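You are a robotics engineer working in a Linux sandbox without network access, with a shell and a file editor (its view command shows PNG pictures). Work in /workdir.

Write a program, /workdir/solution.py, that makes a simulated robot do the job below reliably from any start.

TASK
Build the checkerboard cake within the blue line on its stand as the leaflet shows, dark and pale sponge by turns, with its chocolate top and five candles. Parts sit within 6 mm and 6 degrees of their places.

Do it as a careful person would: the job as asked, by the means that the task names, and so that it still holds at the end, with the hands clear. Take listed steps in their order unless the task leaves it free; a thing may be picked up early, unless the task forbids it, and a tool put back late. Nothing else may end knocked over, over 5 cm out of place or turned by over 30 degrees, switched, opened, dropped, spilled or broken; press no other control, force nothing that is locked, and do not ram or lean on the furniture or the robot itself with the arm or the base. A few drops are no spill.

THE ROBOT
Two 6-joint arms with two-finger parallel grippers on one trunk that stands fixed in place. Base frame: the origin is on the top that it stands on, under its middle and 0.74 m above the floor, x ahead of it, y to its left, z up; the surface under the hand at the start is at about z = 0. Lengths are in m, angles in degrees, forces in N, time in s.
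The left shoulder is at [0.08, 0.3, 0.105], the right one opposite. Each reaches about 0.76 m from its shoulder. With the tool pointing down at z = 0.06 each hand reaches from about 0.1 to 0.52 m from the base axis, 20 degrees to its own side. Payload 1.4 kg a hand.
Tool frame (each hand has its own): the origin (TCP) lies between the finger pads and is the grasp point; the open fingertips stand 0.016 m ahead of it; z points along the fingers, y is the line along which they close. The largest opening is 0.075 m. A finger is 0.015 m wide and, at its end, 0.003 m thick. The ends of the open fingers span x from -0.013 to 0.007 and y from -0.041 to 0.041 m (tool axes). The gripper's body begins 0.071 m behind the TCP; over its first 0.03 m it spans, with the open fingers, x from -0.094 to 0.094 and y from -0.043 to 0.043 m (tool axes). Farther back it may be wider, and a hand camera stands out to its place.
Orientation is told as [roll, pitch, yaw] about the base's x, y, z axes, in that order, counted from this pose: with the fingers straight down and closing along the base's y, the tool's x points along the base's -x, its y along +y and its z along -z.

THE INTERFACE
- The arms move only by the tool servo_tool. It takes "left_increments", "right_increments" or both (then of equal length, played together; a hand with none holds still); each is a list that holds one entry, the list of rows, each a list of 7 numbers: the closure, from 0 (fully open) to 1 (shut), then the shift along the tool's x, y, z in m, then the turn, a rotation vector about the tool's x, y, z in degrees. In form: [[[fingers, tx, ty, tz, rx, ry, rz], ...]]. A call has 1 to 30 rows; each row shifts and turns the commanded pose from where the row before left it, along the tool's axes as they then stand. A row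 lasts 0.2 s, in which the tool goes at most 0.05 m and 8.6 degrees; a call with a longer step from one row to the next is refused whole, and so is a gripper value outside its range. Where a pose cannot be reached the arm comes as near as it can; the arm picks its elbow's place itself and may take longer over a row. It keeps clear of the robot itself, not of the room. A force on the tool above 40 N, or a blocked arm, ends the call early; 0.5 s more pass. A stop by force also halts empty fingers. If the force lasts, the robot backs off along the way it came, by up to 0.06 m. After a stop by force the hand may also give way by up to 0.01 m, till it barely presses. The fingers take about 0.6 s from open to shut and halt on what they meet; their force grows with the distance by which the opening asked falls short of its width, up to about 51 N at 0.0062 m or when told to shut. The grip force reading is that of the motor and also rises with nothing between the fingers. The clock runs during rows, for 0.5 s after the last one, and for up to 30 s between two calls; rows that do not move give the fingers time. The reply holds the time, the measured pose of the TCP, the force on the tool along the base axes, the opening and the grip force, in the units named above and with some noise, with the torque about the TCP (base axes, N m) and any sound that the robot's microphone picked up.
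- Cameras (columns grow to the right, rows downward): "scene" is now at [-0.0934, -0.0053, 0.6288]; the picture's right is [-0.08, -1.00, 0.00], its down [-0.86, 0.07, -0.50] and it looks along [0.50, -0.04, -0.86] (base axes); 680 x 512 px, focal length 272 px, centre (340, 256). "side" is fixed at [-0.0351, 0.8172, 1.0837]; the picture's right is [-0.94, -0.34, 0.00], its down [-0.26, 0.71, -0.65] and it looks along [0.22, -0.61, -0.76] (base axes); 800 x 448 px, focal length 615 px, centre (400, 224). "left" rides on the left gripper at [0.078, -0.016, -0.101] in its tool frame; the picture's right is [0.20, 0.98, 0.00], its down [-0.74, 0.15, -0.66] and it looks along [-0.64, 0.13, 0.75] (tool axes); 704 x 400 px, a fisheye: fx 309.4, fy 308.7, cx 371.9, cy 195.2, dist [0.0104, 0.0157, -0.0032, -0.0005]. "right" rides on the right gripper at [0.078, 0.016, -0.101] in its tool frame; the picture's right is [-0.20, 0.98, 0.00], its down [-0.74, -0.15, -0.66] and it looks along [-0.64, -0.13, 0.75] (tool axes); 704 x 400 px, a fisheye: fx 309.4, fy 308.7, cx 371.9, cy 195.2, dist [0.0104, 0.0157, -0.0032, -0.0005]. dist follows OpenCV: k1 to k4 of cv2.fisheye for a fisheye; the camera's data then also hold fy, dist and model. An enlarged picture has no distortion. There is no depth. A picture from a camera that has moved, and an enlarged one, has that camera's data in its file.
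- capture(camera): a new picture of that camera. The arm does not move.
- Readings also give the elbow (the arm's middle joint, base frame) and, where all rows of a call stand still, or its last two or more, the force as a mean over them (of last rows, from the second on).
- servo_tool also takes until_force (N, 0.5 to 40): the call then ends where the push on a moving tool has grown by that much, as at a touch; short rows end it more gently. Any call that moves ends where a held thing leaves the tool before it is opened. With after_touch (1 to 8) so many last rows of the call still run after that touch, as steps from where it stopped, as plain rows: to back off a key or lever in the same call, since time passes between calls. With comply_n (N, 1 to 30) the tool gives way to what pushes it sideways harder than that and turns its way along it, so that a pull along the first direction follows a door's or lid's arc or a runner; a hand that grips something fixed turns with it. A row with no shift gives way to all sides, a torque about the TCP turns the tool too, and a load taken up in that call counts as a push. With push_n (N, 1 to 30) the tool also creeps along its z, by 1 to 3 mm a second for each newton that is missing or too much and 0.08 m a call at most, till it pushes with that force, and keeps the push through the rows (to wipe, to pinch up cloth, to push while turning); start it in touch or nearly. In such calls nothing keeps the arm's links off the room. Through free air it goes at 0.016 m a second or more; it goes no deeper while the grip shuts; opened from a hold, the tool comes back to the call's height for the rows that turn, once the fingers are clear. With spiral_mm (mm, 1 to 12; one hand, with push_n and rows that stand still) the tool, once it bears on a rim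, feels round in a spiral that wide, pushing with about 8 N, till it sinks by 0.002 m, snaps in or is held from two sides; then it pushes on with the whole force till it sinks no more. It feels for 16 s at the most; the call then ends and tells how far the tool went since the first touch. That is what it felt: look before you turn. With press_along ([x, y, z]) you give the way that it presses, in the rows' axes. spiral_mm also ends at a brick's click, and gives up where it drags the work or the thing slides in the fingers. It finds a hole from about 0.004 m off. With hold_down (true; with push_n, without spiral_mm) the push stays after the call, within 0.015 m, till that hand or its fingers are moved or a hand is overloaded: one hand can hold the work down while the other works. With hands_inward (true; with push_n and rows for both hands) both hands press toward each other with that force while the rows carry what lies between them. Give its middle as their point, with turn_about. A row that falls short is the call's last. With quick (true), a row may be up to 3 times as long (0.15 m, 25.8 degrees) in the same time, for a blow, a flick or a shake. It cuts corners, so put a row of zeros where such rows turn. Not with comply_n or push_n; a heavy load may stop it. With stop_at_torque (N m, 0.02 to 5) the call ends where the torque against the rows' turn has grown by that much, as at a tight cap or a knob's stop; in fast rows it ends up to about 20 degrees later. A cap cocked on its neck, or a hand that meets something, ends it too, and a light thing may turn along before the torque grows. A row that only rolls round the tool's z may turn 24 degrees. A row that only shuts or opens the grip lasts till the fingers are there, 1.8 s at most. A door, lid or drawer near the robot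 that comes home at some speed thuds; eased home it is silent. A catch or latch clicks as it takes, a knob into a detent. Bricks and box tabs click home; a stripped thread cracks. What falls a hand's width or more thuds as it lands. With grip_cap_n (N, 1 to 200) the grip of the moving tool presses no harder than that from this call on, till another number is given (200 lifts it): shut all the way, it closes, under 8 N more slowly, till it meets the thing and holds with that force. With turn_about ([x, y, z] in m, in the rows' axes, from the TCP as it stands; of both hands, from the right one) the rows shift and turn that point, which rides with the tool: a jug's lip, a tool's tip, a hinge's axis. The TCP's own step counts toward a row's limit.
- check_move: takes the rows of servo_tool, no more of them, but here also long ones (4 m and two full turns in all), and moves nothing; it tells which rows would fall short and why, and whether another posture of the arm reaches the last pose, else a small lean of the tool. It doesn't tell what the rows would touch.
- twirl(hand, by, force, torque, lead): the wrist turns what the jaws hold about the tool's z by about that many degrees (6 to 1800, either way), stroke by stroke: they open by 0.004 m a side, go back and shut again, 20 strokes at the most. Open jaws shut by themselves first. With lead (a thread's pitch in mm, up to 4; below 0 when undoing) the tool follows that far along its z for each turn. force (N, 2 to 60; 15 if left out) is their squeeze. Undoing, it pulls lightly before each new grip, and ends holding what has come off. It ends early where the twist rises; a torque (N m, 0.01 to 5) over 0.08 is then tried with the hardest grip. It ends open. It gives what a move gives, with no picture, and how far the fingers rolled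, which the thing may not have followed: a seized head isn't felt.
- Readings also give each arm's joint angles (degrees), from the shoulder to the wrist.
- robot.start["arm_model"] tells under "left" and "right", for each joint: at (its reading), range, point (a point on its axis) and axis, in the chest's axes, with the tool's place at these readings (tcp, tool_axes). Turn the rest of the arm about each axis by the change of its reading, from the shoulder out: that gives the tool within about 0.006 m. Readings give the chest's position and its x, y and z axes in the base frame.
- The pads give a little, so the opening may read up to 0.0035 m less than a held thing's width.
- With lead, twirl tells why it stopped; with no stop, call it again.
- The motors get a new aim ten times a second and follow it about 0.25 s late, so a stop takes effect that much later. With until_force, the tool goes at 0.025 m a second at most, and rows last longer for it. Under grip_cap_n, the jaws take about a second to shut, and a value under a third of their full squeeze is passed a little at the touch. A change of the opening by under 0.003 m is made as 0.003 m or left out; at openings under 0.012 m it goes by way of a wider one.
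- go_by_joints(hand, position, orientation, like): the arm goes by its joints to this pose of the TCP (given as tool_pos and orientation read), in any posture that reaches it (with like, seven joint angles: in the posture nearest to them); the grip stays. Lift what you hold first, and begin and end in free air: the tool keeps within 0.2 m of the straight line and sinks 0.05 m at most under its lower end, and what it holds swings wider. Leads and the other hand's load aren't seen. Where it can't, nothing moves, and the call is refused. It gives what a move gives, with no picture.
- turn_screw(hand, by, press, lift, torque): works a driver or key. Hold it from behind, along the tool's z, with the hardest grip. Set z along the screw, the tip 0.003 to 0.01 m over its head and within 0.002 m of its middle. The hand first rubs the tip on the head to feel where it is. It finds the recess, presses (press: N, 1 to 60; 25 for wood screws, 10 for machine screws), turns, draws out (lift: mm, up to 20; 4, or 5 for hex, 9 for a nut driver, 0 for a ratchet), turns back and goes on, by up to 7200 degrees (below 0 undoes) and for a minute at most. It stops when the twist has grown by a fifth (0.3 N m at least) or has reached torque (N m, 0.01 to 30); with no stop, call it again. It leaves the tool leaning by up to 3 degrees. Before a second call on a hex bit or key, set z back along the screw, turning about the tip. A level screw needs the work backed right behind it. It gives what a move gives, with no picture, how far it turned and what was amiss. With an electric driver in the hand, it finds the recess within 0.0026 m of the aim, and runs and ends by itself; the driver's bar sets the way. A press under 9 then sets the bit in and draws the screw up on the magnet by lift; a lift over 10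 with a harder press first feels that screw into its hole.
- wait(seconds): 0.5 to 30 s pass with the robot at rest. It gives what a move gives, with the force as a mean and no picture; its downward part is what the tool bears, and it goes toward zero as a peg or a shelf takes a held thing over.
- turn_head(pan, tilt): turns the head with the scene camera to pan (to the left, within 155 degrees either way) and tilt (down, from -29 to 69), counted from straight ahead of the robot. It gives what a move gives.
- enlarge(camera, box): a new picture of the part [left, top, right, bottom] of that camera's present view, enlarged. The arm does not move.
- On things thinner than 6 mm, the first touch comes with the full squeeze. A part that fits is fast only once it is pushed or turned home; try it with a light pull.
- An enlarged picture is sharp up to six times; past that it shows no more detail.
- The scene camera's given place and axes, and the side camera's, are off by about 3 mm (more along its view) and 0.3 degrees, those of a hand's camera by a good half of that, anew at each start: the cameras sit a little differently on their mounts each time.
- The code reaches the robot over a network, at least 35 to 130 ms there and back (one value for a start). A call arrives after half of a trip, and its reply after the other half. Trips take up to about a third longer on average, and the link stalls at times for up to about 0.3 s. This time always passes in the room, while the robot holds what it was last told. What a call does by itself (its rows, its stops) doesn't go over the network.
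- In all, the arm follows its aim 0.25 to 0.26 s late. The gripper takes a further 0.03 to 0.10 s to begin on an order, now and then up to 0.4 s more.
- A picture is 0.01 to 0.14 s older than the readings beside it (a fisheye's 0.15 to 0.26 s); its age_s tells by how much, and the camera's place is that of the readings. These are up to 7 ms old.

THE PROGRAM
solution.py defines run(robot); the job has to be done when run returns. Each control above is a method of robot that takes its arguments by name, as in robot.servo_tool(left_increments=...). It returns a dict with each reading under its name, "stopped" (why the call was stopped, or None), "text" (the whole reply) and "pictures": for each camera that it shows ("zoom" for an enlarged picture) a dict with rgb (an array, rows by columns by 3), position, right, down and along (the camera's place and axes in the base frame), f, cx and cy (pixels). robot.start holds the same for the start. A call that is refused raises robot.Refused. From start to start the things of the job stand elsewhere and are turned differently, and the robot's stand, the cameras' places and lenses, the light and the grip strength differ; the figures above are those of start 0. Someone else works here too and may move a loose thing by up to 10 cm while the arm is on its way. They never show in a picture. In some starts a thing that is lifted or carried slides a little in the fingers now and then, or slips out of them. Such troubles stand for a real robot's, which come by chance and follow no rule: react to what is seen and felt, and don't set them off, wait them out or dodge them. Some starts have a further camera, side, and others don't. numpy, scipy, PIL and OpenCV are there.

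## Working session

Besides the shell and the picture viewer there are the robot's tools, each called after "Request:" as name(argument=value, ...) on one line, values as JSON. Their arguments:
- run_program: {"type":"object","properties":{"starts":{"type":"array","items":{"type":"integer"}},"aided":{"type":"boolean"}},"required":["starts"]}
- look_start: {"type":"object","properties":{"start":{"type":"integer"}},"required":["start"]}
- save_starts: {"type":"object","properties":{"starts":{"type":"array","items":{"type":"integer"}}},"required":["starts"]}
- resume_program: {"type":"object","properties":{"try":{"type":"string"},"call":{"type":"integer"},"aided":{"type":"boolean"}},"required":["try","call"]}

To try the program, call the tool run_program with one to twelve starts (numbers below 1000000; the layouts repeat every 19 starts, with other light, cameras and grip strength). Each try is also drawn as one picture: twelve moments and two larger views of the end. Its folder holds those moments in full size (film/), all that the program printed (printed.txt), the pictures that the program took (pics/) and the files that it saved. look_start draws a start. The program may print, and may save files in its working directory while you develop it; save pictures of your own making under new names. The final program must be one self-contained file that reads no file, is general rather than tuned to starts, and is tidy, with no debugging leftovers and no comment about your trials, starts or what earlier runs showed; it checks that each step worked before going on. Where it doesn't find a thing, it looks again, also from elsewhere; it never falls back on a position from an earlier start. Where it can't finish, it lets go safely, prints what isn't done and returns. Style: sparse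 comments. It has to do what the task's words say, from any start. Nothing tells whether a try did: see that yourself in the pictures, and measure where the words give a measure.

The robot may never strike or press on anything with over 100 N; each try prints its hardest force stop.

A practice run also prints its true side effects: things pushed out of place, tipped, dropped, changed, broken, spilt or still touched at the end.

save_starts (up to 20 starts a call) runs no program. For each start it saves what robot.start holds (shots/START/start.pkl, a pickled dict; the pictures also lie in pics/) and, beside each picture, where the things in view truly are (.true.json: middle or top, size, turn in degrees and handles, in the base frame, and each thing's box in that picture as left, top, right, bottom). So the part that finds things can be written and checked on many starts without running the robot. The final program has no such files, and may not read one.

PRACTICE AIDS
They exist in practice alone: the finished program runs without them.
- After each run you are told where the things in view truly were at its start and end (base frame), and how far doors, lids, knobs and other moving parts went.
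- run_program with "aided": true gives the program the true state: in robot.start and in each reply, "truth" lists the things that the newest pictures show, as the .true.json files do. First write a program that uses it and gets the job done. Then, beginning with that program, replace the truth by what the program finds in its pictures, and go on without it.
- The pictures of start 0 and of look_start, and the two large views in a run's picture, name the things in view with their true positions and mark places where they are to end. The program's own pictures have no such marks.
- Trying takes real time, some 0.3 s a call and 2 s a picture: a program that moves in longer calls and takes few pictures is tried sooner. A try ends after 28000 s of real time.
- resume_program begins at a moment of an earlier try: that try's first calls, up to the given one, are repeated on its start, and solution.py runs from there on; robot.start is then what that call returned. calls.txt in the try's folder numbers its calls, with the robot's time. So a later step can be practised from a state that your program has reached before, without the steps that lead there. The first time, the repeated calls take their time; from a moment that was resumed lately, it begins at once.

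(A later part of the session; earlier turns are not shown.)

```bash
cd /workdir; cat src/b_vision.py
```

```text
# ---------------------------------------------------------------- vision

FINE = (0.004, 0.002, 0.0015, 0.001)


class View:
    """One picture with its camera's pose and colour cues."""

    def __init__(self, picture, gain=np.ones(3), pose=None):
        self.rgb, self.gain = np.asarray(picture['rgb']), gain
        self.pose = pose or camera_pose(picture)
        self.eye = self.pose.p
        self.f = np.array([picture['f'], picture.get('fy', picture['f'])])
        self.centre = np.array([picture['cx'], picture['cy']]) - 0.5
        self.dist = picture['dist'] if picture.get('model') == 'fisheye' else None
        self.image = cv2.GaussianBlur(self.rgb.astype(np.float32), (0, 0), 0.7)
        self.free = np.zeros(self.rgb.shape[:2], np.uint8)
        self.free[3:-3, 3:-3] = 1
        if self.dist is not None:
            rows, cols = np.indices(self.free.shape)
            self.free[np.hypot(cols - self.centre[0], rows - self.centre[1]) > 1.11 * self.f[0]] = 0
        self.cues = None
        self.number = Log.me.pic if Log.me else 0  #dev

    def project(self, points):
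        q = self.pose.local(points)
        if self.dist is None:
            return q[..., :2] / np.maximum(q[..., 2:], 1e-3) * self.f + self.centre
        r = np.maximum(norm(q[..., :2]), 1e-9)
        a = np.arctan2(r, q[..., 2])
        return q[..., :2] * (a * np.polyval([*self.dist[::-1], 1], a * a) / r)[..., None] * self.f + self.centre

    def rays(self, uv):
        m = (np.asarray(uv, float) - self.centre) / self.f
        r = np.maximum(norm(m), 1e-9)
        a = np.arctan(r) if self.dist is None else r
        for _ in range(0 if self.dist is None else 8):
            a = r / np.polyval([*self.dist[::-1], 1], a * a)
        return np.concatenate([m * (np.sin(a) / r)[..., None], np.cos(a)[..., None]], -1) @ self.pose.R.T

    def cover(self, blocks, margin=0.002):
        """Marks what lies behind these convex blocks as unseen."""
        for block in blocks:
            if self.pose.local(block)[:, 2].min() > 0.01:
                hull = cv2.convexHull(np.int32(np.clip(self.project(block), -9000, 9000)))
                cv2.fillConvexPoly(self.free, hull, 0)
                width = 2 * margin * self.f[0] / norm(block.mean(0) - self.eye)
                cv2.polylines(self.free, [hull], True, 0, int(np.clip(width, 1, 60)))

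    def seen(self, uv):
        return sample(self.free, uv, cv2.INTER_NEAREST) > 0

    def cue(self, name):
        if self.cues is None:
            image = cv2.GaussianBlur(self.image, (0, 0), 0.7) * np.float32(self.gain)
            L, A, B = cv2.split(cv2.cvtColor(np.clip(image / 255, 0, 1), cv2.COLOR_RGB2Lab))
            r, g, b = cv2.split(np.log(image + 6))
            self.cues = {'dark': ramp(r - g - 0.55 * (g - b), 0.09, 0.18) * ramp(L, 50, 42) * ramp(g - b, -0.02, 0.08),
                         'pale': ramp(2 * g - r - b, 0.18, 0.32) * ramp(L, 6, 16),
                         'pink': ramp(A - 1.2 * B, 6, 12) * ramp(A, 12, 17),
                         'blue': ramp(b - r, -0.05, 0.2),
                         'line': np.float32(2.5) * (b - r),
                         'glaze': np.float32(-1.2) * g,
                         'hole': np.float32(-1.2) * g}
        return self.cues[name]


def camera_pose(picture):
    u, _, vt = np.linalg.svd(np.array([picture['right'], picture['down'], picture['along']], float).T)
    return Pose(picture['position'], u @ vt)


def sample(image, uv, how=cv2.INTER_LINEAR):
    flat = np.float32(uv).reshape(-1, 2)
    padded = np.zeros((len(flat) // 512 + 1, 512, 2), np.float32)
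    padded.reshape(-1, 2)[:len(flat)] = flat
    values = cv2.remap(image, padded, None, how, borderMode=cv2.BORDER_REPLICATE)
    return values.reshape(-1, *image.shape[2:])[:len(flat)].reshape(np.shape(uv)[:-1] + image.shape[2:])


def ground_points(x, y, z):
    X, Y = np.meshgrid(x, y, indexing='ij')
    return np.stack([X, Y, np.full(X.shape, z)], -1)


def white_balance(view, y):
    """Gains that bring the wood around this part of the table to a standard colour."""
    uv = view.project(ground_points(np.arange(0.22, 0.52, 0.004), np.arange(y - 0.3, y + 0.3, 0.004), BOARD_Z))
    c = sample(view.image, uv)[view.seen(uv)] + 1
    red, yellow = np.log(c[:, 0] / c[:, 1]), np.log(c[:, 1] / c[:, 2])
    wood = c[(c[:, 1] > 120) & (c[:, 0] < 245) & (yellow > 0.18) & (yellow < 0.47) & (red > 0) & (red < 0.4)]
    if len(wood) < 100:
        return view.gain
    gain = np.array([190, 160, 118]) / np.median(wood, 0)
    return gain / gain[1]


def spokes(count):
    a = np.linspace(0, 2 * np.pi, count, endpoint=False)
    return np.c_[np.cos(a), np.sin(a), 0 * a]


def contour(profile, eye, count):
    """Points, tangents and outward directions where a turned (r, z) profile is seen against what lies behind."""
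    u = spokes(count)
    profile = np.array(profile, float)
    faces = unit((np.roll(profile, -1, 0) - profile)[:, ::-1] * [1, -1])
    found = []
    for (r, z), before, after in zip(profile, np.roll(faces, 1, 0), faces):
        P = r * u + z * UP
        m, n = before[0] * u + before[1] * UP, after[0] * u + after[1] * UP
        edge = (((eye - P) * m).sum(1) * ((eye - P) * n).sum(1) < 0) & (r > 0)
        found.append(np.stack([P, np.cross(UP, u), m + n], 1)[edge])
    return np.concatenate(found)


def circle(centre, r, count):
    u = spokes(count)
    return np.stack([centre + r * u, np.cross(UP, u), u], 1)


def flanks(r, heights, eye):
    d = max(norm(eye[:2]), 1.01 * r)
    a = np.arctan2(eye[1], eye[0]) + np.array([1, -1]) * np.arccos(r / d)
    return np.array([[r * u + z * UP, UP, u] for u in np.c_[np.cos(a), np.sin(a), [0, 0]] for z in heights])


def outline(thing, eye):
    """The thing's edges in its own axes, as (colour cue, edges)."""
    if thing.kind == 'stand':
        return [('line', circle(0 * UP, LINE_R, 150))]
    if thing.kind == 'top':
        knob = contour([(0, DISC_H), (KNOB_R, DISC_H), (KNOB_R, KNOB_H), (0, KNOB_H)], eye, 48)
        disc = contour([(0, 0), (DISC_R, 0), (DISC_R, DISC_H), (0, DISC_H)], eye, 90)
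        return [('glaze', disc), ('hole', np.concatenate([circle(h, HOLE_R, 20) for h in HOLES])),
                ('pink', np.concatenate([knob, flanks(KNOB_R, np.linspace(0.007, 0.018, 6), eye)]))]
    if thing.kind == 'candle':
        ends = contour([(0, 0), (CANDLE_R, 0), (CANDLE_R, CANDLE_L), (0, CANDLE_L)], eye, 32)
        return [('blue', np.concatenate([ends, flanks(CANDLE_R, np.linspace(0.002, CANDLE_L - 0.002, 70), eye)]))]
    r, R = SPONGE[thing.kind]
    b, h = BEVEL, LAYER
    inner = [(r + b, h), (r, h - b), (r, b), (r + b, 0)] if r else [(0, h), (0, 0)]
    edges = contour([(R - b, 0), (R, b), (R, h - b), (R - b, h)] + inner, eye, 96)
    return [(thing.tone, np.concatenate([edges, flanks(R, np.linspace(0.005, h - 0.005, 5), eye)]))]


def find_edges(view, cue, uv, out, reach, scale):
    """Offset along `out` of the best edge near each point, and how clear it is."""
    width = np.clip(0.0026 * np.median(scale), 2.5, 12) if cue == 'line' else 2.5
    k = int(round(2 * width))
    t = np.arange(-np.ceil(reach.max() + width + 2), np.ceil(reach.max() + width + 2) + 0.1, 0.5)
    path = uv[:, None] + out[:, None] * t[:, None]
    member = gaussian_filter1d(sample(view.cue(cue), path), 1.5, axis=1)
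    inside, outside = np.roll(member, k, 1), np.roll(member, -k, 1)
    if cue == 'line':
        member = gaussian_filter1d(member, 0.3 * k, axis=1)
        clear = np.clip(member - np.maximum(inside, outside), 0, 1)
        peak = member - (inside + outside) / 2
        score = clear
    else:
        clear = np.clip(inside - outside, 0, 1)
        peak = norm(gaussian_filter1d(sample(view.image, path), 1.4, axis=1, order=1))
        score = np.sqrt(peak) * (0.02 + clear)
    score = score * (abs(t) <= reach[:, None]) * np.exp(-0.5 * (t / reach[:, None]) ** 2) * view.seen(path)
    n, i = np.arange(len(uv)), np.clip(score.argmax(1), 1, len(t) - 2)
    for _ in range(3):
        i = np.clip(i + (peak[n, i + 1] > peak[n, i]) * 1 - (peak[n, i - 1] > peak[n, i]), 1, len(t) - 2)
    a, b, c = peak[n, i - 1], peak[n, i], peak[n, i + 1]
    return t[i] + 0.25 * np.clip((a - c) / np.minimum(a - 2 * b + c, -1e-9), -2, 2), ramp(clear[n, i], 0.08, 0.4)


def backed(eye, points, things, tone):
    """Whether the first thing that is seen in the direction of each point has this tone."""
    depths = [np.full(len(points), 1e9)] + [thing.entry(eye, points) for thing in things]
    return np.array([False] + [thing.tone == tone for thing in things])[np.argmin(depths, 0)]


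def match(view, things, others, reach):
    """Visible edge points of the things, each with the picture's edge that belongs to it."""
    rows, scene = [], [*things, *others]
    for thing in things:
        for cue, edges in outline(thing, thing.pose.local(view.eye)):
            P, along, away = thing.pose.at(edges[:, 0]), edges[:, 1] @ thing.pose.R.T, edges[:, 2] @ thing.pose.R.T
            uv = view.project(P)
            shown = view.seen(uv) & (view.pose.local(P)[:, 2] > 0.02)
            for other in scene:
                shown &= other.entry(view.eye, P) >= 1
            if cue in ('dark', 'pale', 'glaze'):
                step = unit(np.cross(along, P - view.eye))
                step *= 0.0015 * np.sign((step * away).sum(1, keepdims=True))
                shown &= ~backed(view.eye, P + step, scene, thing.tone)
                shown &= ~backed(view.eye, P - step, [other for other in scene if other is not thing], thing.tone)
            if not shown.any():
                continue
            P, along, away, uv = P[shown], along[shown], away[shown], uv[shown]
            out = unit(view.project(P + 1e-4 * along) - uv)[:, ::-1] * [1, -1]
            out *= np.sign(((view.project(P + 1e-4 * away) - uv) * out).sum(1, keepdims=True))
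            scale = view.f[0] / norm(P - view.eye)
            offset, clear = find_edges(view, cue, uv, out, np.maximum(reach * scale, 1.5), scale)
            rows.append(np.c_[P, uv + out * offset[:, None], out, clear, scale])
    return np.concatenate(rows) if rows else np.zeros((0, 9))


def squashed(jaws, share):
    """The map that shrinks a soft thing to this share of its size along the line on which the jaws close."""
    return jaws * Pose(0 * UP, np.diag([1, share, 1])) * jaws.inverse()


class Fit:
    """Moves things as one body till their edges lie on those of the pictures.

    `shift` (m) and `tilt` (degrees) say how far the first thing may be from where it was thought to be.
    A soft thing that is held in `jaws` looks squashed to about the share `squash`, which is fitted too.
    """

    def __init__(self, views, things, others=(), shift=0.01, tilt=5., reaches=(0.008, 0.005, 0.003, 0.0015, 0.001),
                 jaws=None, squash=1.):
        keep_fit(self, views, things, others, shift, tilt, reaches, jaws, squash)  #dev
        start = things[0].pose
        spin = 10. if things[0].kind == 'top' else 0.01
        sigma = np.r_[shift * np.ones(3), np.radians([tilt, tilt, spin]), 0.05]
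        x = np.zeros(7)
        self.things, self.squash, self.quality, self.count, self.spread = things, squash, 0., 0, np.ones(7)

        def motion(x, shown=True):
            moved = start * Pose(x[:3], turn(x[3:6])) * start.inverse()
            return squashed(jaws, squash + x[6]) * moved if jaws and shown else moved

        def misses(x):
            uv = np.concatenate([view.project(motion(x).at(P)) for view, P in zip(views, points)])
            return ((uv - data[:, 3:5]) * data[:, 5:7]).sum(1)

        for reach in reaches:
            found = [match(view, [thing.put(motion(x) * thing.pose) for thing in things], others, reach) for view in views]
            data, points = np.concatenate(found), [motion(x).local(rows[:, :3]) for rows in found]
            if len(data) < 12:
                return
            noise = np.maximum(0.5, 0.25 * reach * data[:, 8])
            for _ in range(5):
                e = misses(x)
                J = np.array([misses(x + 1e-6 * step) - e for step in np.eye(7)]).T / 1e-6
                w = data[:, 7] / (1 + (e / noise) ** 2) / (2 * noise) ** 2
                information = J.T @ (J * w[:, None]) + np.diag(sigma ** -2.)
                x = x - np.linalg.solve(information, J.T @ (w * e) + x / sigma ** 2)
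        self.things, self.squash = [thing.put(motion(x, False) * thing.pose) for thing in things], squash + x[6]
        good = data[:, 7] * (abs(misses(x)) < np.maximum(1., 0.0005 * data[:, 8]))
        self.quality, self.count = good.mean(), good.sum()
        self.spread = np.sqrt(np.diag(np.linalg.inv(information)))

    @property
    def pose(self):
        return self.things[0].pose


def candidates(view, kind, tone, centre, span, foot, most=4):
    """Places on a level where the picture shows something like this thing, the best first."""
    cue, R, low, high = {'stand': ('blue', LINE_R, 0, 0), 'top': ('pink', KNOB_R, DISC_H, KNOB_H)}.get(kind) or (
        tone, SPONGE[kind][1], 0, LAYER)
    z, cell, step, band = foot + (low + high) / 2, 0.0015, 0.003, 0.005
    corner = centre[:2] - span - R - 0.05
    size = 2 * (span + R + 0.05)
    uv = view.project(ground_points(*(c + np.arange(0, size, cell) for c in corner), z))
    seen = np.float32(view.seen(uv))
    member = sample(view.cue(cue), uv) * seen
    C = ground_points(*(c + np.arange(-span, span, step) for c in centre[:2]), z)[..., :2]
    shear = (C - view.eye[:2]) / max(view.eye[2] - z, 0.02) * (high - low) / 2
    if kind == 'stand':
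        member = cv2.GaussianBlur(cv2.dilate(member, np.ones((4, 4))), (0, 0), 1)
    total, shown = 0, 0
    for u in spokes(24)[:, :2]:
        rim = C + R * u + shear * np.sign(shear @ u)[..., None] - corner
        inner, outer = (((rim + k * band * u) / cell)[..., ::-1] for k in ((0, 2.5) if kind == 'stand' else (-1, 1)))
        both = sample(seen, inner) * sample(seen, outer)
        total, shown = total + both * (sample(member, inner) - sample(member, outer)), shown + both
    score = gaussian_filter1d(gaussian_filter1d(total / np.maximum(shown, 12), 1, axis=0), 1, axis=1)
    peaks = np.argwhere((score == maximum_filter(score, 9)) & (score > 0.25))
    return sorted(((score[i, j], np.r_[C[i, j], foot]) for i, j in peaks), key=lambda c: -c[0])[:most]


def top_turn(view, pose):
    """The pose turned so that its rosettes lie on the bright spots."""
    options = [pose * Pose(0 * UP, turn(UP * np.radians(a))) for a in range(-36, 36, 3)]
    dots = np.concatenate([h + 0.008 * spokes(8) - 0.005 * UP for h in HOLES])
    uvs = [view.project(option.at(dots)) for option in options]
    return options[int(np.argmax([(sample(view.image[..., 1], uv) * view.seen(uv)).sum() for uv in uvs]))]


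def detect(view, kind, tone, centre, span, feet, others=(), most=4):
    """All things of this kind within `span` of `centre` that stand on one of these levels, the clearest first."""
    found = []
    for _, p in sorted((c for z in feet for c in candidates(view, kind, tone, centre, span, z, most)),
                       key=lambda c: -c[0])[:most + len(feet) - 1]:
        pose = top_turn(view, Pose(p)) if kind == 'top' else Pose(p)
        fit = Fit([view], [Thing(kind, tone, pose)], others, 0.015, 10. if kind == 'small' else 4.,
                  (0.012, 0.008, 0.005, 0.003, 0.002, 0.0015, 0.001))
        if fit.quality > 0.5 and fit.count > 30:
            found.append(fit)
    found.sort(key=lambda fit: -fit.quality)
    return [a for i, a in enumerate(found) if all(norm(a.pose.p - b.pose.p) > 0.03 for b in found[:i])]


def upright_candles(view, centre, span, foot):
    """Upright candles whose feet are at this height, as (score, thing), the clearest first."""
    C = ground_points(*(c + np.arange(-span, span, 0.0015) for c in centre[:2]), foot)
    across = unit(np.cross(UP, C - view.eye))
    blue = cv2.GaussianBlur(view.cue('blue'), (0, 0), 1)

    def mean(heights, offset=0.):
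        uv = view.project((C + offset * across)[..., None, :] + np.outer(heights, UP))
        return (sample(blue, uv) * view.seen(uv)).mean(-1)

    body = np.linspace(0.012, CANDLE_L, 24)
    beyond = np.r_[np.linspace(-0.016, -0.004, 4), CANDLE_L + np.linspace(0.008, 0.02, 4)]
    score = mean(body, 0.0015) + mean(body, -0.0015) - mean(body, 0.008) - mean(body, -0.008) - mean(beyond)
    score = np.minimum(score, 3 * np.minimum(mean(body[:12]), mean(body[12:])))
    peaks = np.argwhere((score == maximum_filter(score, 25)) & (score > 0.45))
    return sorted(((score[i, j], Thing('candle', None, Pose(C[i, j]))) for i, j in peaks), key=lambda c: -c[0])


def levelled(pose, eye, z):
    """The pose made level and slid along the line of sight to this height."""
    ray = pose.p - eye
    return Pose(pose.p + ray * (z - pose.p[2]) / ray[2], align(pose.axis, UP) @ pose.R)
```

```bash
cd /workdir; cat src/c_arm.py
```

```text
# ---------------------------------------------------------------- arms

SHOULDER, LINKS, ELBOW = (0.02, 0.105), np.array([0.264, 0.2523, 0.074]), 13.75
WRIST = np.array([-0.044, 0, -0.1663])
LIMITS = np.array([[-125, -70, 30, -80, -70, -112], [125, 110, 168, 83, 70, 112]])
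SHAKE = np.outer([0.4, -0.35, 0.3, -0.25, 0.2, -0.15, 0.1, 0], [1, 1, -1.3, 1.5, 1.5, 1.5])
OPEN = 0.0755
# Cuts through a finger: place along the tool's z, extent along x, thickness.
FINGER = [(0.016, -0.004, 0.007, 0.003), (0., -0.013, 0.007, 0.006), (-0.03, -0.03, 0.004, 0.018),
          (-0.05, -0.055, 0., 0.028), (-0.07, -0.085, -0.002, 0.028)]
PAD = np.array([0.001, 0, 0.011])
TIP = np.array([0.005, 0.0015, 0.016])
# How far off the readings may be: the joints (degrees) and the arm's foot (m).
DOUBT = np.array([1, 1, 1.5, 3, 3, 3, 0.004, 0.004, 0.004])


def skeleton(q):
    """Shoulder, elbow, forearm's end and wrist, from the arm's foot."""
    slopes = np.radians(np.cumsum(q[1:4]) - [0, ELBOW, 0])
    r = np.cumsum(np.r_[SHOULDER[0], LINKS * np.sin(slopes)])
    z = np.cumsum(np.r_[SHOULDER[1], LINKS * np.cos(slopes)])
    return np.c_[r * np.cos(np.radians(q[0])), r * np.sin(np.radians(q[0])), z]


def forward(q):
    R = turn(UP * np.radians(q[0])) @ Rotation.from_euler('YXZ', [sum(q[1:4]) - 180, *q[4:]], True).as_matrix() @ DOWN
    return Pose(skeleton(q)[-1] - R @ WRIST, R)


def inverse(pose):
    wrist = pose.at(WRIST)
    swing = heading(wrist)
    pitch, yaw, roll = Rotation.from_matrix(turn(-UP * np.radians(swing)) @ pose.R @ DOWN).as_euler('YXZ', True)
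    a, b, c = LINKS
    r = norm(wrist[:2]) + c * np.sin(np.radians(pitch)) - SHOULDER[0]
    z = wrist[2] + c * np.cos(np.radians(pitch)) - SHOULDER[1]
    bend = np.arccos(np.clip((r * r + z * z - a * a - b * b) / (2 * a * b), -1, 1))
    shoulder = np.degrees(np.arctan2(r, z) - np.arctan2(b * np.sin(bend), a + b * np.cos(bend)))
    elbow = np.degrees(bend) + ELBOW
    return np.array([swing, shoulder, elbow, 180 + pitch - shoulder - elbow, yaw, roll])


def box(xs, ys, zs):
    return np.array([[x, y, z] for z in zs for x in xs for y in ys], float)


def hand_blocks(width):
    """Convex blocks that make up the fingers and the gripper's body, in the tool's axes."""
    blocks = []
    for side in (1, -1):
        cuts = [box((x0, x1), side * (width / 2 + np.array([0, t])), [z]) for z, x0, x1, t in FINGER]
        blocks += [np.vstack(pair) for pair in zip(cuts, cuts[1:])]
    half = max(0.045, width / 2 + 0.03)
    return blocks + [box((-0.094, 0.006), (-half, half), (-0.1, -0.066))]


class Arm:
    """One arm, with a model of how its true pose differs from its readings."""

    def __init__(self, robot, side):
        self.robot, self.side = robot, side
        self.foot = np.r_[np.add(robot.start['arm_model'][side]['point'][0], robot.start['chest position'])[:2], 0]
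        self.error, self.sightings = np.zeros(len(DOUBT)), []
        self.closure, self.held, self.squash = 0., None, 1.
        self.read(robot.start)
        self.aim, self.sent, self.slack = self.q, self.q, np.zeros(6)
        self.mount = forward(self.q).shifted(self.foot).inverse() * camera_pose(robot.start['pictures'][side])
        self.lens = self.mount
        self.gain = white_balance(View(robot.start['pictures'][side]), self.pose.p[1])

    def read(self, reply):
        R = Rotation.from_euler('xyz', reply[f'{self.side}_orientation'], True).as_matrix() @ DOWN
        self.q = inverse(Pose(reply[f'{self.side}_tool_pos'] - self.foot, R))
        self.width = reply[f'{self.side}_width']

    def tool(self, q, error=None):
        error = self.error if error is None else error
        return forward(q + error[:6]).shifted(self.foot + error[6:])

    @property
    def pose(self):
        return self.tool(self.q)

    def solve(self, pose, spare=0.):
        """The joint readings that put the tool there, or None."""
        q = inverse(pose.shifted(-self.foot - self.error[6:])) - self.error[:6]
        return q if (q > LIMITS[0] + spare).all() and (q < LIMITS[1] - spare).all() else None

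    def reach(self, pose):
        q = self.solve(pose, -2)
        if q is None:
            raise Trouble(f'the {self.side} hand cannot reach its goal')
        return q

    def points(self, width):
        """Points on the fingers, the body and the camera, in the tool's axes."""
        blocks = hand_blocks(width)
        stalk = np.linspace([0, 0, -0.09], self.mount.p, 5)
        camera = self.mount.at(box((-0.015, 0.015), (-0.015, 0.015), (-0.028, 0.002)))
        return np.vstack([np.linspace(b[:4], b[4:], 3).reshape(-1, 3) for b in blocks] + [stalk, camera])

    def blocks(self):
        joints = np.vstack([0 * UP, skeleton(self.q + self.error[:6])]) + self.foot
        cube = box(*[(-0.02, 0.02)] * 3)
        links = [np.vstack([a + cube, b + cube]) for a, b in zip(joints, [*joints[1:], self.pose.at(WRIST * [1, 0, 0.6])])]
        return links + [self.pose.at(b) for b in (*hand_blocks(self.width), self.points(self.width)[-13:])]

    def look(self, box=None):
        reply = self.robot.enlarge(camera=self.side, box=box) if box else self.robot.capture(camera=self.side)
        picture = reply['pictures']['zoom' if box else self.side]
        self.q = inverse((camera_pose(picture) * self.mount.inverse()).shifted(-self.foot))
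        view = View(picture, self.gain, self.pose * self.lens)
        view.cover([self.pose.at(block) for block in hand_blocks(self.width)])
        return view

    def find_tips(self, views):
        """Corrects the camera's place on the hand by where the open fingertips stand in these pictures."""
        view, light = views[-1], np.max([view.image[..., 1] for view in views], 0)
        tips = (TIP + [0, self.width / 2, 0]) * [[1, 1, 1], [1, -1, 1]]
        across = []
        for uv in view.project(self.pose.at(tips)):
            window = uv + np.stack(np.meshgrid(*[np.arange(-15, 15, 0.25)] * 2), -1)
            patch = sample(light, window)
            dark = patch < (np.percentile(patch, 4) + np.median(patch[:16])) / 2
            row = len(dark) - np.argmin(dark.sum(1)[::-1] >= 12)
            if row == len(dark):
                return
            ray = view.rays(window[row][dark[row]].mean(0)) @ self.pose.R
            across.append(np.eye(3) - np.outer(ray, ray))
        place = np.linalg.solve(sum(across), sum(m @ tip for m, tip in zip(across, tips)))
        note('  tips', (place - self.mount.p) * 1e3, [round(norm(m @ (tip - place)) * 1e3, 2) for m, tip in zip(across, tips)])  #dev
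        if norm(place - self.mount.p) < 0.009 and norm(across[0] @ (tips[0] - place)) < 0.0008:
            self.lens = Pose(place, self.mount.R)

    def learn(self):
        """Refines the model with the sightings of level things whose places are known."""

        def misses(x):
            rows = []
            for q, seen, true, tilt in self.sightings:
                pose = self.tool(q, x * DOUBT) * self.lens * seen
                rows += [(pose.p - true) / [0.002, 0.002, 0.0015], pose.axis[:2] / tilt]
            rows = np.concatenate(rows)
            return np.r_[rows / (1 + rows ** 2 / 9) ** 0.3, x]

        if self.sightings:
            self.error = least_squares(misses, self.error / DOUBT, max_nfev=12).x * DOUBT

    def play(self, path, **options):
        """Runs through these joint angles, one a row, and comes to rest."""
        self.aim = path[-1]
        path = np.array([*path, self.aim, self.aim]) - self.slack
        for part in np.split(path, range(30, len(path), 30)):
            poses = [forward(q) for q in (self.sent, *part)]
            steps = [a.inverse() * b for a, b in zip(poses, poses[1:])]
            rows = [[self.closure, *s.p.tolist(), *np.degrees(turn_vector(s.R)).tolist()] for s in steps]
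            reply = self.robot.servo_tool(**{f'{self.side}_increments': [rows]}, **options)
            self.read(reply)
            self.sent = part[-1]
            if reply['stopped']:
                self.aim, self.sent, self.slack = self.q, self.q, np.zeros(6)
                raise Trouble(f'the {self.side} arm was stopped: {reply["stopped"]}')

    def steps(self, goals, pace):
        """Rows from the present aim through these joint angles, at most `pace` metres each."""
        path = [self.aim]
        for goal in goals:
            poses = [forward(q) for q in np.linspace(path[-1], goal, 7)]
            rate = max(max(norm(b.p - a.p) / pace, norm(turn_vector(a.R.T @ b.R)) / min(4 * pace, 0.13))
                       for a, b in zip(poses, poses[1:]))
            path += list(np.linspace(path[-1], goal, int(6 * rate) + 2)[1:])
        return path[1:]

    def line(self, goal, pace=0.012):
        start = self.tool(self.aim)
        count = int(norm(goal.p - start.p) / 0.02) + 1
        return self.steps([self.reach(start.towards(goal, share)) for share in np.linspace(0, 1, count + 1)[1:]], pace)

    def move(self, goal, pace=0.012):
        self.play(self.line(goal, pace))

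    def settle(self, goal, within=0.001, pace=0.012, strength=1., tries=4):
        """Moves in a line and ends with a fading shake, which frees the joints from their friction."""
        for _ in range(tries):
            path = self.line(goal, pace)
            self.play([*path, *(path[-1] + strength * SHAKE)])
            miss = norm((self.pose.p - goal.p) * [1, 1, 0.4])
            note('    off', (self.pose.p - goal.p) * 1e3, self.q - self.aim, self.slack)  #dev
            if tries > 1:
                self.slack = np.clip(self.slack + (0.4 if miss < 0.0015 else 0.6) * (self.q - self.aim), -1.5, 1.5)
            if miss < within:
                break

    def raised(self, q, level):
        """The same pose at this height, leaning out as far as the reach demands."""
        pose = self.tool(q)
        out = unit((pose.p - self.foot) * [1, 1, 0])
        for lean in np.radians(np.arange(0, 60, 2.)):
            p = np.r_[pose.p[:2], max(level, pose.p[2])] - 0.1 * lean * out * (norm(pose.p - self.foot) > 0.4)
            lifted = self.solve(Pose(p, turn(lean * np.cross(out, UP)) @ pose.R), -2)
            if lifted is not None:
                return lifted
        return q

    def fingers(self, width, force=None):
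        """Opens or shuts the fingers and waits till they stand still."""
        self.closure = float(np.clip(1 - width / OPEN, 0, 1))
        for _ in range(4):
            before = self.width
            rows = {f'{self.side}_increments': [[[self.closure, 0, 0, 0, 0, 0, 0]] * 4]}
            self.read(self.robot.servo_tool(**rows, **({'grip_cap_n': force} if force else {})))
            if min(abs(self.width - before), abs(self.width - width)) < 0.0012:
                break
```

```bash
cd /workdir; cat src/d_table.py
```

```text
# ---------------------------------------------------------------- the table

LAYERS = [[('large', a), ('small', b), ('round', a)] for a, b in (('dark', 'pale'), ('pale', 'dark'), ('dark', 'pale'))]
PARTS = [*LAYERS[0], *LAYERS[1], *LAYERS[2], ('top', 'dark')] + [('candle', None)] * 5


class Table:
    """Keeps the map of the table and moves the arms over it."""

    def __init__(self, robot):
        self.robot = robot
        self.arms = [Arm(robot, side) for side in ('right', 'left')]
        self.head = robot.start['pictures']['scene']
        self.gain = white_balance(View(self.head), 0.)
        self.loose, self.cake, self.spots = [], [], []
        self.posts = [Thing('post', None, Pose(p)) for p in (0 * UP, *(arm.foot for arm in self.arms))]

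    @property
    def stand(self):
        return self.cake[0]

    def others(self, *skip):
        return [thing for thing in self.loose + self.cake if thing not in skip]

    def room(self, points, *skip):
        """The least distance of these points from the board, the leaflet and all things but the skipped ones."""
        x, _, z = points.T
        middle = self.stand.pose.p[0] if self.cake else 0.42
        gaps = [z.min(), np.hypot(np.maximum(middle - 0.21 - x, 0), np.maximum(z - BOARD_Z, 0)).min(),
                (middle + np.minimum(0.13 + 0.55 * z, 0.2) - x).min()]
        for thing in self.others(*skip) + self.posts:
            near = points[norm(points[:, :2] - thing.pose.p[:2]) < thing.radius + 0.08]
            gaps += [thing.gap(near).min()] if len(near) else []
        return min(gaps)

    def travel(self, arm, goal, margin=0.02):
        """Takes the hand to these joint angles, over whatever lies between."""
        points = arm.points(arm.width)
        if arm.held:
            points = np.vstack([points, arm.held.hull()])
        low = min(arm.tool(q).p[2] for q in (arm.aim, goal))
        best = None
        for level in np.arange(low, 0.32, 0.015):
            ends = [arm.raised(q, level) for q in (arm.aim, goal)]
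            count = int(abs(ends[1] - ends[0]).max() / 2) + 2
            gap = min(self.room(arm.tool(q).at(points)) for q in np.linspace(*ends, count))
            if best is None or gap > best[0]:
                best = gap, ends
            if gap >= margin + 0.015 * bool(arm.held):
                break
        arm.play(arm.steps([*best[1], goal], 0.02 if arm.held else 0.035))

    def park(self, arm, swing=40., reach=0.27):
        """Holds the hand high, turned outward by `swing` degrees."""
        swing *= np.sign(arm.foot[1])
        pose = Pose(arm.foot, turn(UP * np.radians(swing))) * Pose([reach, 0, 0.23], attitude(0, 38))
        goal = arm.solve(pose, -2)
        if abs(goal - arm.aim).max() > 6:
            self.travel(arm, goal, 0.04 if self.cake else 0.15)

    def scene(self, centre, span):
        """An enlarged picture from the head of the place within `span` of `centre`."""
        ray = centre - self.head['position']
        self.robot.turn_head(pan=float(heading(ray)), tilt=float(min(angle(ray, ray * [1, 1, 0]), 68)))
        half = min(self.head['f'] * span / norm(ray), 330)
        cx, cy = self.head['cx'], self.head['cy']
        box = [int(v) for v in (cx - half, cy - 0.75 * half, cx + half, cy + 0.75 * half)]
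        view = View(self.robot.enlarge(camera='scene', box=box)['pictures']['zoom'], self.gain)
        view.cover([block for arm in self.arms for block in arm.blocks()])
        return view

    def missing(self):
        wanted = PARTS[len(self.cake) - 1:]
        for thing in self.loose:
            wanted.remove((thing.kind, thing.tone))
        return wanted

    def find_stand(self):
        for swing in (40, 0, -30):
            for arm in self.arms:
                self.park(arm, swing)
            for y in (-0.15, 0.15, -0.45, 0.45):
                centre = np.array([0.38, y, PLATE_Z])
                view = self.scene(centre, 0.28)
                for fit in detect(view, 'stand', None, centre, 0.25, [PLATE_Z]):
                    if fit.quality > 0.7 and fit.count > 100:
                        self.cake = [fit.things[0].put(levelled(fit.pose, view.eye, PLATE_Z))]
                        self.gain = white_balance(view, y)
                        return
        raise Trouble('the stand is nowhere to be seen')

    def scan(self, centre):
        """The loose parts in one picture from the head, as (score, thing)."""
        view = self.scene(centre, 0.28)
        view.cover([thing.hull() for thing in self.cake])
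        found = []
        for kind, tone in set(PARTS[len(self.cake) - 1:]):
            if kind == 'candle':
                found += [(100 * score, thing) for score, thing in upright_candles(view, centre, 0.25, RACK_Z)]
                continue
            for fit in detect(view, kind, tone, centre, 0.25, [BOARD_Z], self.cake):
                pose = fit.pose
                if angle(pose.axis, UP) < 5:
                    pose = levelled(pose, view.eye, BOARD_Z if pose.p[0] > self.stand.pose.p[0] - 0.2 else 0.)
                if self.room(pose.p[None] + 0.03 * UP) > 0 and abs(fit.pose.p[2] - 0.015) < 0.035:
                    found.append((fit.quality * fit.count * (2 if kind == 'round' else 1), fit.things[0].put(pose)))
        return found

    def survey(self):
        """Maps the loose parts anew, moving the arms out of the line of sight till all have been seen well."""
        self.loose, found = [], []
        for arm in self.arms:
            self.park(arm)
        rounds = [(None, 0, 0, y) for y in (0, 0.3, -0.3)]
        rounds += [(arm, *place, np.sign(arm.foot[1]) * 0.3) for arm in self.arms for place in ((-50, 0.42), (0, 0.27))]
        for index, (arm, swing, reach, y) in enumerate(rounds):
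            if arm:
                self.park(arm, swing, reach)
            self.loose = []
            found += self.scan(np.array([0.32, self.stand.pose.p[1] + y, 0.02]))
            weakest = 1000
            for score, thing in sorted(found, key=lambda f: -f[0]):
                apart = all(norm((thing.pose.p - other.pose.p)[:2]) > 0.7 * max(thing.radius + other.radius, 0.03)
                            for other in self.loose)
                if apart and (thing.kind, thing.tone) in self.missing():
                    self.loose.append(thing)
                    weakest = min(weakest, score)
            note('survey', index, len(self.missing()), weakest)  #dev
            if not self.missing() and weakest > 60:
                break
        for arm in self.arms:
            self.park(arm)
        self.spots = self.spots or [thing.pose.p for thing in self.loose if abs(thing.pose.p[2] - BOARD_Z) < 1e-6]
        for t in self.loose: note(' ', t, t.pose.p * 1e3, angle(t.pose.axis, UP), miss(t))  #dev

    def calibrate(self, arm):
        """Compares what the hand's camera sees of the larger things with the map, from several poses."""
        marks = [self.stand] + [thing for thing in self.loose if thing.kind != 'candle' and thing.pose.axis[2] > 0.9999]
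        large = sorted((mark for mark in marks if mark.radius > 0.06), key=lambda m: norm(m.pose.p - arm.foot))
        height = max(0.16, max(thing.hull()[:, 2].max() for thing in self.cake) + 0.07)
        views = []
        for mark, twist in [(mark, twist) for mark in large[:3] for twist in (-25, 25)]:
            ray = (mark.pose.p - arm.foot) * [1, 1, 0]
            p = arm.foot + unit(ray) * np.clip(norm(ray) - 0.03, 0.28, 0.43) + height * UP
            goals = [arm.solve(Pose(p, attitude(heading(ray) + twist, lean))) for lean in range(16, 50, 4)]
            self.travel(arm, next(q for q in goals if q is not None), 0.045)
            view = arm.look()
            views.append(view)
            span = 0.025 if len(arm.sightings) > 3 else 0.06
            for thing in marks:
                if angle(thing.pose.p - view.eye, view.pose.axis) < 40:
                    feet = thing.pose.p[2] + np.array([0, -0.25, 0.25]) * span
                    fits = detect(view, thing.kind, thing.tone, thing.pose.p, span, feet, self.others(thing), 1)
                    if fits and fits[0].quality > 0.6 and fits[0].count > 50:
                        seen = view.pose.inverse() * fits[0].pose
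                        arm.sightings.append((arm.q, seen, thing.pose.p, 0.006 + 3 * fits[0].spread[3:5].max()))
                        note('  learn', thing, fits[0].quality, fits[0].count, (fits[0].pose.p - thing.pose.p) * 1e3, np.degrees(fits[0].pose.axis[:2]))  #dev
            arm.learn()
        arm.find_tips(views)
        arm.learn()
        note('calibrated', arm.side, arm.error * np.repeat([1, 1e3], [6, 3]))  #dev
        if len(arm.sightings) < 3:
            arm.sightings = []
            raise Trouble(f'the {arm.side} hand camera does not find the parts')
```

```bash
cd /workdir; cat src/e_baker.py
```

```text
# ---------------------------------------------------------------- the job

Hold = namedtuple('Hold', 'height ready width asked force free')
# Height of the pads over the part's foot; opening on the way in, on the part and as asked; force; opening to let go.
# Large rings are taken by the wall, small ones from inside, and rounds by their upper half, which stays above the ring.
HOLDS = {'large': Hold(0.0085, 0.043, 0.0233, 0., 9., 0.033), 'small': Hold(0.0105, 0.012, 0.030, 0.035, 200., 0.018),
         'round': Hold(0.018, 0.066, 0.0468, 0., 5., 0.053), 'top': Hold(0.0115, 0.058, 0.0388, 0., 9., 0.048),
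         'candle': Hold(0.048, 0.03, 0.0078, 0., 8., 0.02)}
# Heights over a part's place: where it is lined up, then the stops on its way down. It is let go at the last.
STOPS = {'large': (0.009, -0.001), 'small': (0.034, 0.014, 0.), 'round': (0.034, 0.016), 'top': (0.009, -0.001),
         'candle': (0.021, 0.004, 0.001)}
LIFT = 0.04
SPINS = np.arange(-180, 180, 12)
Plan = namedtuple('Plan', 'cost arm thing grip')


class Baker(Table):
    """Plans the grips and moves the parts."""

    def grips(self, kind):
        """Tool poses that hold this kind of part, in the part's axes, each with its cost."""
        for lean in range(0, 48, 4):
            for side in (np.mean(SPONGE[kind]) * np.array([1, -1]) if kind == 'large' else [0]):
                yield Pose([0, side, HOLDS[kind].height], attitude(0, lean)) * Pose(-PAD), ((lean - 12) / 14) ** 2

    def approach(self, arm, thing, pose, grip, spins, width):
        """The easiest spin of the grip about the thing at this pose, as (cost, grip), or None."""
        options, points = [], arm.points(max(width, HOLDS[thing.kind].width))
        for spin in spins:
            tool = pose.spun(spin) * grip
            if abs(wrap(heading(tool.axis - tool.R[:, 0]) - heading(pose.p - arm.foot))) < 110:
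                joints = [arm.solve(tool, 3), arm.solve(tool.shifted(LIFT * pose.axis), 1.5)]
                if joints[0] is not None and joints[1] is not None:
                    options.append((((joints[0][4:] / [25, 60]) ** 2).sum() + ramp(joints[0][2], 60, 30), tool))
        best = None
        for cost, tool in sorted(options, key=lambda option: option[0]):
            if best and cost > best[0]:
                break
            cost += 8 * ramp(self.room(tool.shifted(0.01 * UP).at(points), thing), 0.011, 0.002) ** 2
            if (not best or cost < best[0]) and self.room(tool.at(points), thing) > 0.001:
                best = cost, pose.inverse() * tool
        return best

    def arrival(self, arm, thing, grip, goal):
        """The easiest way to stand at the goal with the thing in this grip, as (cost, grip), or None."""
        spins = np.arange(5) * 72 if thing.kind == 'top' else SPINS
        return self.approach(arm, thing, goal, grip, spins, HOLDS[thing.kind].free)

    def plan(self, thing, goal):
        """The easiest way to bring the thing to this goal in one go."""
        plans = [Plan(np.inf, None, thing, None)]
        for arm in self.arms:
            for grip, cost in self.grips(thing.kind):
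                pick = self.approach(arm, thing, thing.pose, grip, SPINS, HOLDS[thing.kind].ready)
                place = pick and self.arrival(arm, thing, pick[1], goal)
                if place:
                    plans.append(Plan(cost + pick[0] + place[0] + (not arm.sightings), arm, thing, pick[1]))
        return min(plans, key=lambda plan: plan.cost)

    def free_spots(self, thing):
        """Places on the board where parts have lain and where this one would fit now, the nearest first."""
        spots = [Pose(p) for p in sorted(self.spots, key=lambda p: norm(p - thing.pose.p))]
        return [spot for spot in spots if all(norm((spot.p - other.pose.p)[:2]) > thing.radius + other.radius + 0.012
                                              for other in self.others(thing))]

    def route(self, thing, goal):
        """The easiest way to the goal, as (cost, plan, the spot where the thing is put down on the way, or None)."""
        direct = self.plan(thing, goal)
        routes = [(direct.cost, direct, None)]
        for spot in self.free_spots(thing) if direct.cost > 5 else []:
            first = self.plan(thing, spot)
            if first.arm:
                pose, thing.pose = thing.pose, spot
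                routes.append((first.cost + self.plan(thing, goal).cost + 3, first, spot))
                thing.pose = pose
        return min(routes, key=lambda route: route[0])

    def locate(self, view, thing, first=False):
        """Measures a thing where it is expected."""
        guess, shift, least = thing, 0.008, 0.45
        if thing.kind == 'candle':
            near = upright_candles(view, thing.pose.p, 0.02, thing.pose.p[2]) if first else []
            guess, shift, least = near[0][1] if near else thing, np.array([0.008, 0.008, 0.002]), 0.2
        fit = Fit([view], [guess], self.others(thing), shift, 6. if thing.kind == 'small' else 0.7)
        note('  locate', thing, fit.quality, fit.count, (fit.pose.p - thing.pose.p) * 1e3, np.degrees(fit.pose.axis[:2]), fit.spread[:3] * 1e3, miss(fit.things[0]))  #dev
        if fit.quality < least or fit.count < 25:
            raise Trouble(f'the {thing} is not where it was')
        thing.pose = fit.pose

    def check_hold(self, arm, view):
        """Measures how the thing sits in the fingers, in which it may have slid or swung."""
        kind = arm.held.kind
        jaws = arm.pose if kind in ('large', 'round') else None
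        good = 0.35 if kind == 'candle' else 0.75

        def attempt(change, shift, tilt):
            held = arm.held.put(arm.pose * Pose(PAD) * change * Pose(-PAD) * arm.held.pose)
            return Fit([view], [held], self.others(), shift, tilt, jaws=jaws, squash=arm.squash)

        fit = attempt(Pose(0 * UP), 0.002, 2. if kind in ('round', 'candle') else 4.)
        if fit.quality < good or norm(fit.pose.p - arm.pose.at(arm.held.pose.p)) > 0.002:
            sag = -0.005 * arm.pose.R[2]
            droop = np.array([np.sign(arm.held.pose.p[1]), 0, 0] if kind == 'large' else [0, 1, 0])
            angles = (0, 10, 25, 45, 70, 90) if kind == 'large' else (0, 12, -12, 30, -30)
            fits = [attempt(Pose(sag, turn(np.radians(a) * droop)), 0.004, 8.) for a in angles]
            note('  slid?', fit.quality, fit.count, [(round(f.quality, 2), int(f.count)) for f in fits])  #dev
            fit = max([fit, *fits], key=lambda fit: fit.quality * fit.count)
        note('  held', fit.quality, fit.count, (arm.pose.local(fit.pose.p) - arm.held.pose.p) * 1e3, np.degrees(fit.pose.axis[:2]), fit.spread[:3] * 1e3, arm.width * 1e3, fit.squash, miss(fit.things[0]))  #dev
        if fit.quality < 0.5 * good or fit.count < 15:
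            raise Trouble(f'the {arm.held} is not seen in the hand')
        arm.held.pose, arm.squash = arm.pose.inverse() * fit.pose, fit.squash
        return fit.pose

    def holding(self, arm):
        hold = HOLDS[arm.held.kind]
        return 0.027 < arm.width < 0.0335 if hold.asked else 0.6 * hold.width < arm.width < hold.width + 0.004

    def pick(self, arm, thing, grip):
        hold = HOLDS[thing.kind]
        for other in self.arms:
            if other is not arm:
                self.park(other)
        if not arm.sightings:
            self.calibrate(arm)
        arm.closure = 1 - hold.ready / OPEN
        self.travel(arm, arm.reach((thing.pose * grip).shifted(LIFT * thing.pose.axis)))
        for height in (0.026, 0):
            self.locate(arm.look(), thing, height > 0)
            arm.settle((thing.pose * grip).shifted(height * thing.pose.axis), 0.0012 + height / 20)
        self.locate(arm.look(), thing)
        if norm(arm.pose.p - thing.pose.at(grip.p)) > 0.005:
            raise Trouble(f'the fingers are not around the {thing}')
        arm.fingers(hold.asked, hold.force)
        note('  gripped', arm.width * 1e3, Log.me.last[arm.side + '_grip_force'])  #dev
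        self.loose.remove(thing)
        arm.held = thing.put(arm.pose.inverse() * thing.pose)
        arm.squash = min(arm.width / hold.width, 0.92) if thing.kind in ('large', 'round') else 1.
        if not self.holding(arm):
            raise Trouble(f'the fingers missed the {thing}')
        arm.move(arm.tool(arm.aim).shifted(0.03 * thing.pose.axis))
        self.check_hold(arm, arm.look())
        slid = arm.held.pose.at(hold.height * UP) - grip.local(hold.height * UP)
        if norm(slid) > 0.008:
            raise Trouble(f'the {thing} has slid in the fingers')
        note('  slid', slid * 1e3)  #dev

    def release(self, arm):
        """Lets go, backs off and returns the thing at the pose where it was left."""
        thing = arm.held.put(arm.pose * arm.held.pose)
        arm.fingers(HOLDS[thing.kind].free)
        arm.held = None
        arm.play(arm.steps([arm.raised(arm.aim, arm.pose.p[2] + h) for h in (0.018, 0.035)], 0.012))
        return thing

    def set_down(self, arm, spots):
        """Puts the held thing on the first of these spots that the hand can reach, as level as it can."""
        grip = arm.held.pose.inverse()
        tilt = align(UP, (arm.pose * arm.held.pose).axis)
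        for share in (0, 0.3, 0.6, 1):
            for spot in spots:
                thing = arm.held.put(Pose(spot.p, turn(share * turn_vector(tilt))))
                goal = thing.pose.shifted((spot.p[2] - thing.hull()[:, 2].min()) * UP)
                way = self.arrival(arm, arm.held, grip, goal.shifted(0.003 * UP))
                if way:
                    self.travel(arm, arm.reach((goal * way[1]).shifted(0.03 * UP)))
                    thing = arm.held.put(self.check_hold(arm, arm.look()))
                    arm.settle(arm.pose.shifted((spot.p[2] - thing.hull()[:, 2].min()) * UP), pace=0.004, strength=0.3, tries=1)
                    thing = self.release(arm)
                    self.loose.append(thing.put(Pose(np.r_[thing.pose.p[:2], spot.p[2]], align(thing.pose.axis, UP) @ thing.pose.R)))
                    return
        raise Trouble(f'there is no place to put the {arm.held} down')

    def goal(self):
        """Where the next part belongs."""
        index = len(self.cake) - 1
        kind = PARTS[index][0]
        if kind == 'candle':
            return Pose(self.cake[10].pose.at(HOLES[self.holes[index - 10]] - HOLE_DEPTH * UP), self.stand.pose.R)
        if kind in ('small', 'round'):
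            return Pose(self.cake[-1].pose.p, self.stand.pose.R)
        return self.stand.pose * Pose(index // 3 * LAYER * UP)

    def check_cake(self, view, hiding):
        """Measures where the cake is."""
        outer = [thing for thing in self.cake if thing.kind in ('stand', 'large', 'top')]
        level = Pose(self.stand.pose.p) * self.stand.pose.inverse()
        inner = [thing.put(level * thing.pose) for thing in self.cake if thing not in outer]
        fit = Fit([view], [thing.put(level * thing.pose) for thing in outer], hiding + inner, 0.005, 0.7)
        note('  cake', fit.quality, fit.count, (fit.pose.p - self.stand.pose.p) * 1e3, np.degrees(fit.pose.axis[:2]), fit.spread[:3] * 1e3, miss(fit.things[0]))  #dev
        if fit.quality < 0.4 or fit.count < 15:
            raise Trouble('the cake is not where it was')
        motion = fit.pose * self.stand.pose.inverse()
        for thing in self.cake:
            thing.pose = motion * thing.pose

    def check_last(self, view, hiding):
        """Measures where the part that takes the next one lies within the cake."""
        last = self.cake[:11][-1]
        if last.kind in ('large', 'small', 'top'):
            fit = Fit([view], [last], hiding + self.others(last), np.array([0.002, 0.002, 1e-5]), 0.01, FINE)
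            note('  last', fit.quality, fit.count, (fit.pose.p - last.pose.p) * 1e3, 'rel', self.stand.pose.local(fit.pose.p) * 1e3, heading(fit.pose.R[:, 0]), fit.spread[:3] * 1e3, miss(fit.things[0]))  #dev
            if fit.quality > 0.4:
                last.pose = fit.pose

    def seat(self, view, thing):
        """Adds the thing to the cake if the picture shows it in its place."""
        goal = self.goal()
        nested = thing.kind in ('small', 'round', 'candle')
        guess = Pose(goal.p, align(thing.pose.axis, goal.axis) @ thing.pose.R)
        self.check_cake(view, [thing.put(guess)])
        goal = self.goal()
        fit = Fit([view], [thing.put(Pose(goal.p, guess.R))], self.others(thing), np.array([0.0002, 0.0002, 0.005]) if nested else 0.004, 3.)
        off = goal.local(fit.pose.p)
        note('  seat', fit.quality, fit.count, off * 1e3, np.degrees(goal.R.T @ fit.pose.axis)[:2], fit.spread[:3] * 1e3, miss(fit.things[0]))  #dev
        self.cake.append(thing.put(Pose(goal.at(off * [1, 1, 0]), align(fit.pose.axis, goal.axis) @ fit.pose.R)))
        self.check_last(view, [])
        if thing.kind == 'top':
            foot = min((arm.foot for arm in self.arms), key=lambda foot: norm(foot - goal.p))
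            self.holes = np.argsort(-norm(fit.pose.at(HOLES) - foot))

    def measure(self, arm):
        """The poses of the held part and of its place, from one picture."""
        view = arm.look()
        held = self.check_hold(arm, view)
        hiding = [arm.held.put(squashed(arm.pose, arm.squash) * held)]
        self.check_cake(view, hiding)
        self.check_last(view, hiding)
        return held, self.goal().shifted(self.offset)

    def line_up(self, arm, hover):
        kind = arm.held.kind
        within = 0.0005 if kind == 'candle' else 0.0008
        for attempt in range(7):
            held, goal = self.measure(arm)
            error = goal.local(held.p) - hover * UP
            R = goal.spun(72 * round(heading(held.R[:, 0]) / 72)).R if kind == 'top' else align(held.axis, goal.axis) @ held.R
            askew = np.degrees(norm(turn_vector(held.R.T @ R)))
            note(' error', error * 1e3, askew)  #dev
            if norm(error[:2]) < within * (1 + attempt / 8) and abs(error[2]) < 0.003 and askew < 1.5:
                return held, goal
            arm.settle(Pose(goal.at(hover * UP), R) * arm.held.pose.inverse(), 0.8 * within)
        raise Trouble(f'the {arm.held} cannot be lined up')

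    def place(self, arm):
        hover, *stops = STOPS[arm.held.kind]
        goal = self.goal()
        way = self.arrival(arm, arm.held, arm.held.pose.inverse(), goal.shifted((max(stops[-1], 0) + 0.003) * UP))
        if not way:
            raise Trouble(f'the {arm.held} cannot be put in its place as it is held')
        self.travel(arm, arm.reach((goal * way[1]).shifted((hover + 0.018) * UP)))
        for _ in range(3):
            held, goal = self.line_up(arm, hover)
            for height in stops:
                arm.settle(arm.tool(arm.aim).shifted((height - goal.local(held.p)[2]) * goal.axis), pace=0.003, strength=0.3, tries=1)
                held, goal = self.measure(arm)
                note(' down', (goal.local(held.p) - height * UP) * 1e3, angle(held.axis, goal.axis))  #dev
                if goal.local(held.p)[2] > height + 0.006 or angle(held.axis, goal.axis) > 6:
                    break
            else:
                thing = self.release(arm)
                return self.seat(arm.look(), thing)
            arm.move(arm.tool(arm.aim).shifted((hover + 0.004 - height) * UP))
        raise Trouble(f'the {arm.held} does not go down into its place')

    def add(self):
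        """Fetches the next part and puts it in its place, or on a spot from where it can be put there."""
        kind, tone = PARTS[len(self.cake) - 1]
        goal = self.goal().shifted(max(STOPS[kind][-1], 0) * UP)
        routes = [self.route(thing, goal) for thing in self.loose if (thing.kind, thing.tone) == (kind, tone)]
        cost, plan, spot = min(routes, key=lambda route: route[0], default=(np.inf, None, None))
        if cost == np.inf:
            raise Trouble(f'no {Thing(kind, tone, goal)} is within reach')
        note('PLAN', plan.thing, plan.arm.side, cost, 'lean', angle(plan.grip.axis, -UP), spot and spot.p)  #dev
        self.pick(plan.arm, plan.thing, plan.grip)
        if spot:
            self.set_down(plan.arm, [spot])
        else:
            self.place(plan.arm)

    def recover(self):
        """Frees the hands and maps the table anew."""
        for arm in self.arms:
            if arm.held and self.holding(arm):
                self.set_down(arm, self.free_spots(arm.held.put(arm.pose * arm.held.pose)))
            elif arm.held:
                self.release(arm)
            arm.play(arm.steps([arm.raised(arm.aim, arm.pose.p[2] + h) for h in (0.02, 0.04)], 0.012))
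        self.survey()
```

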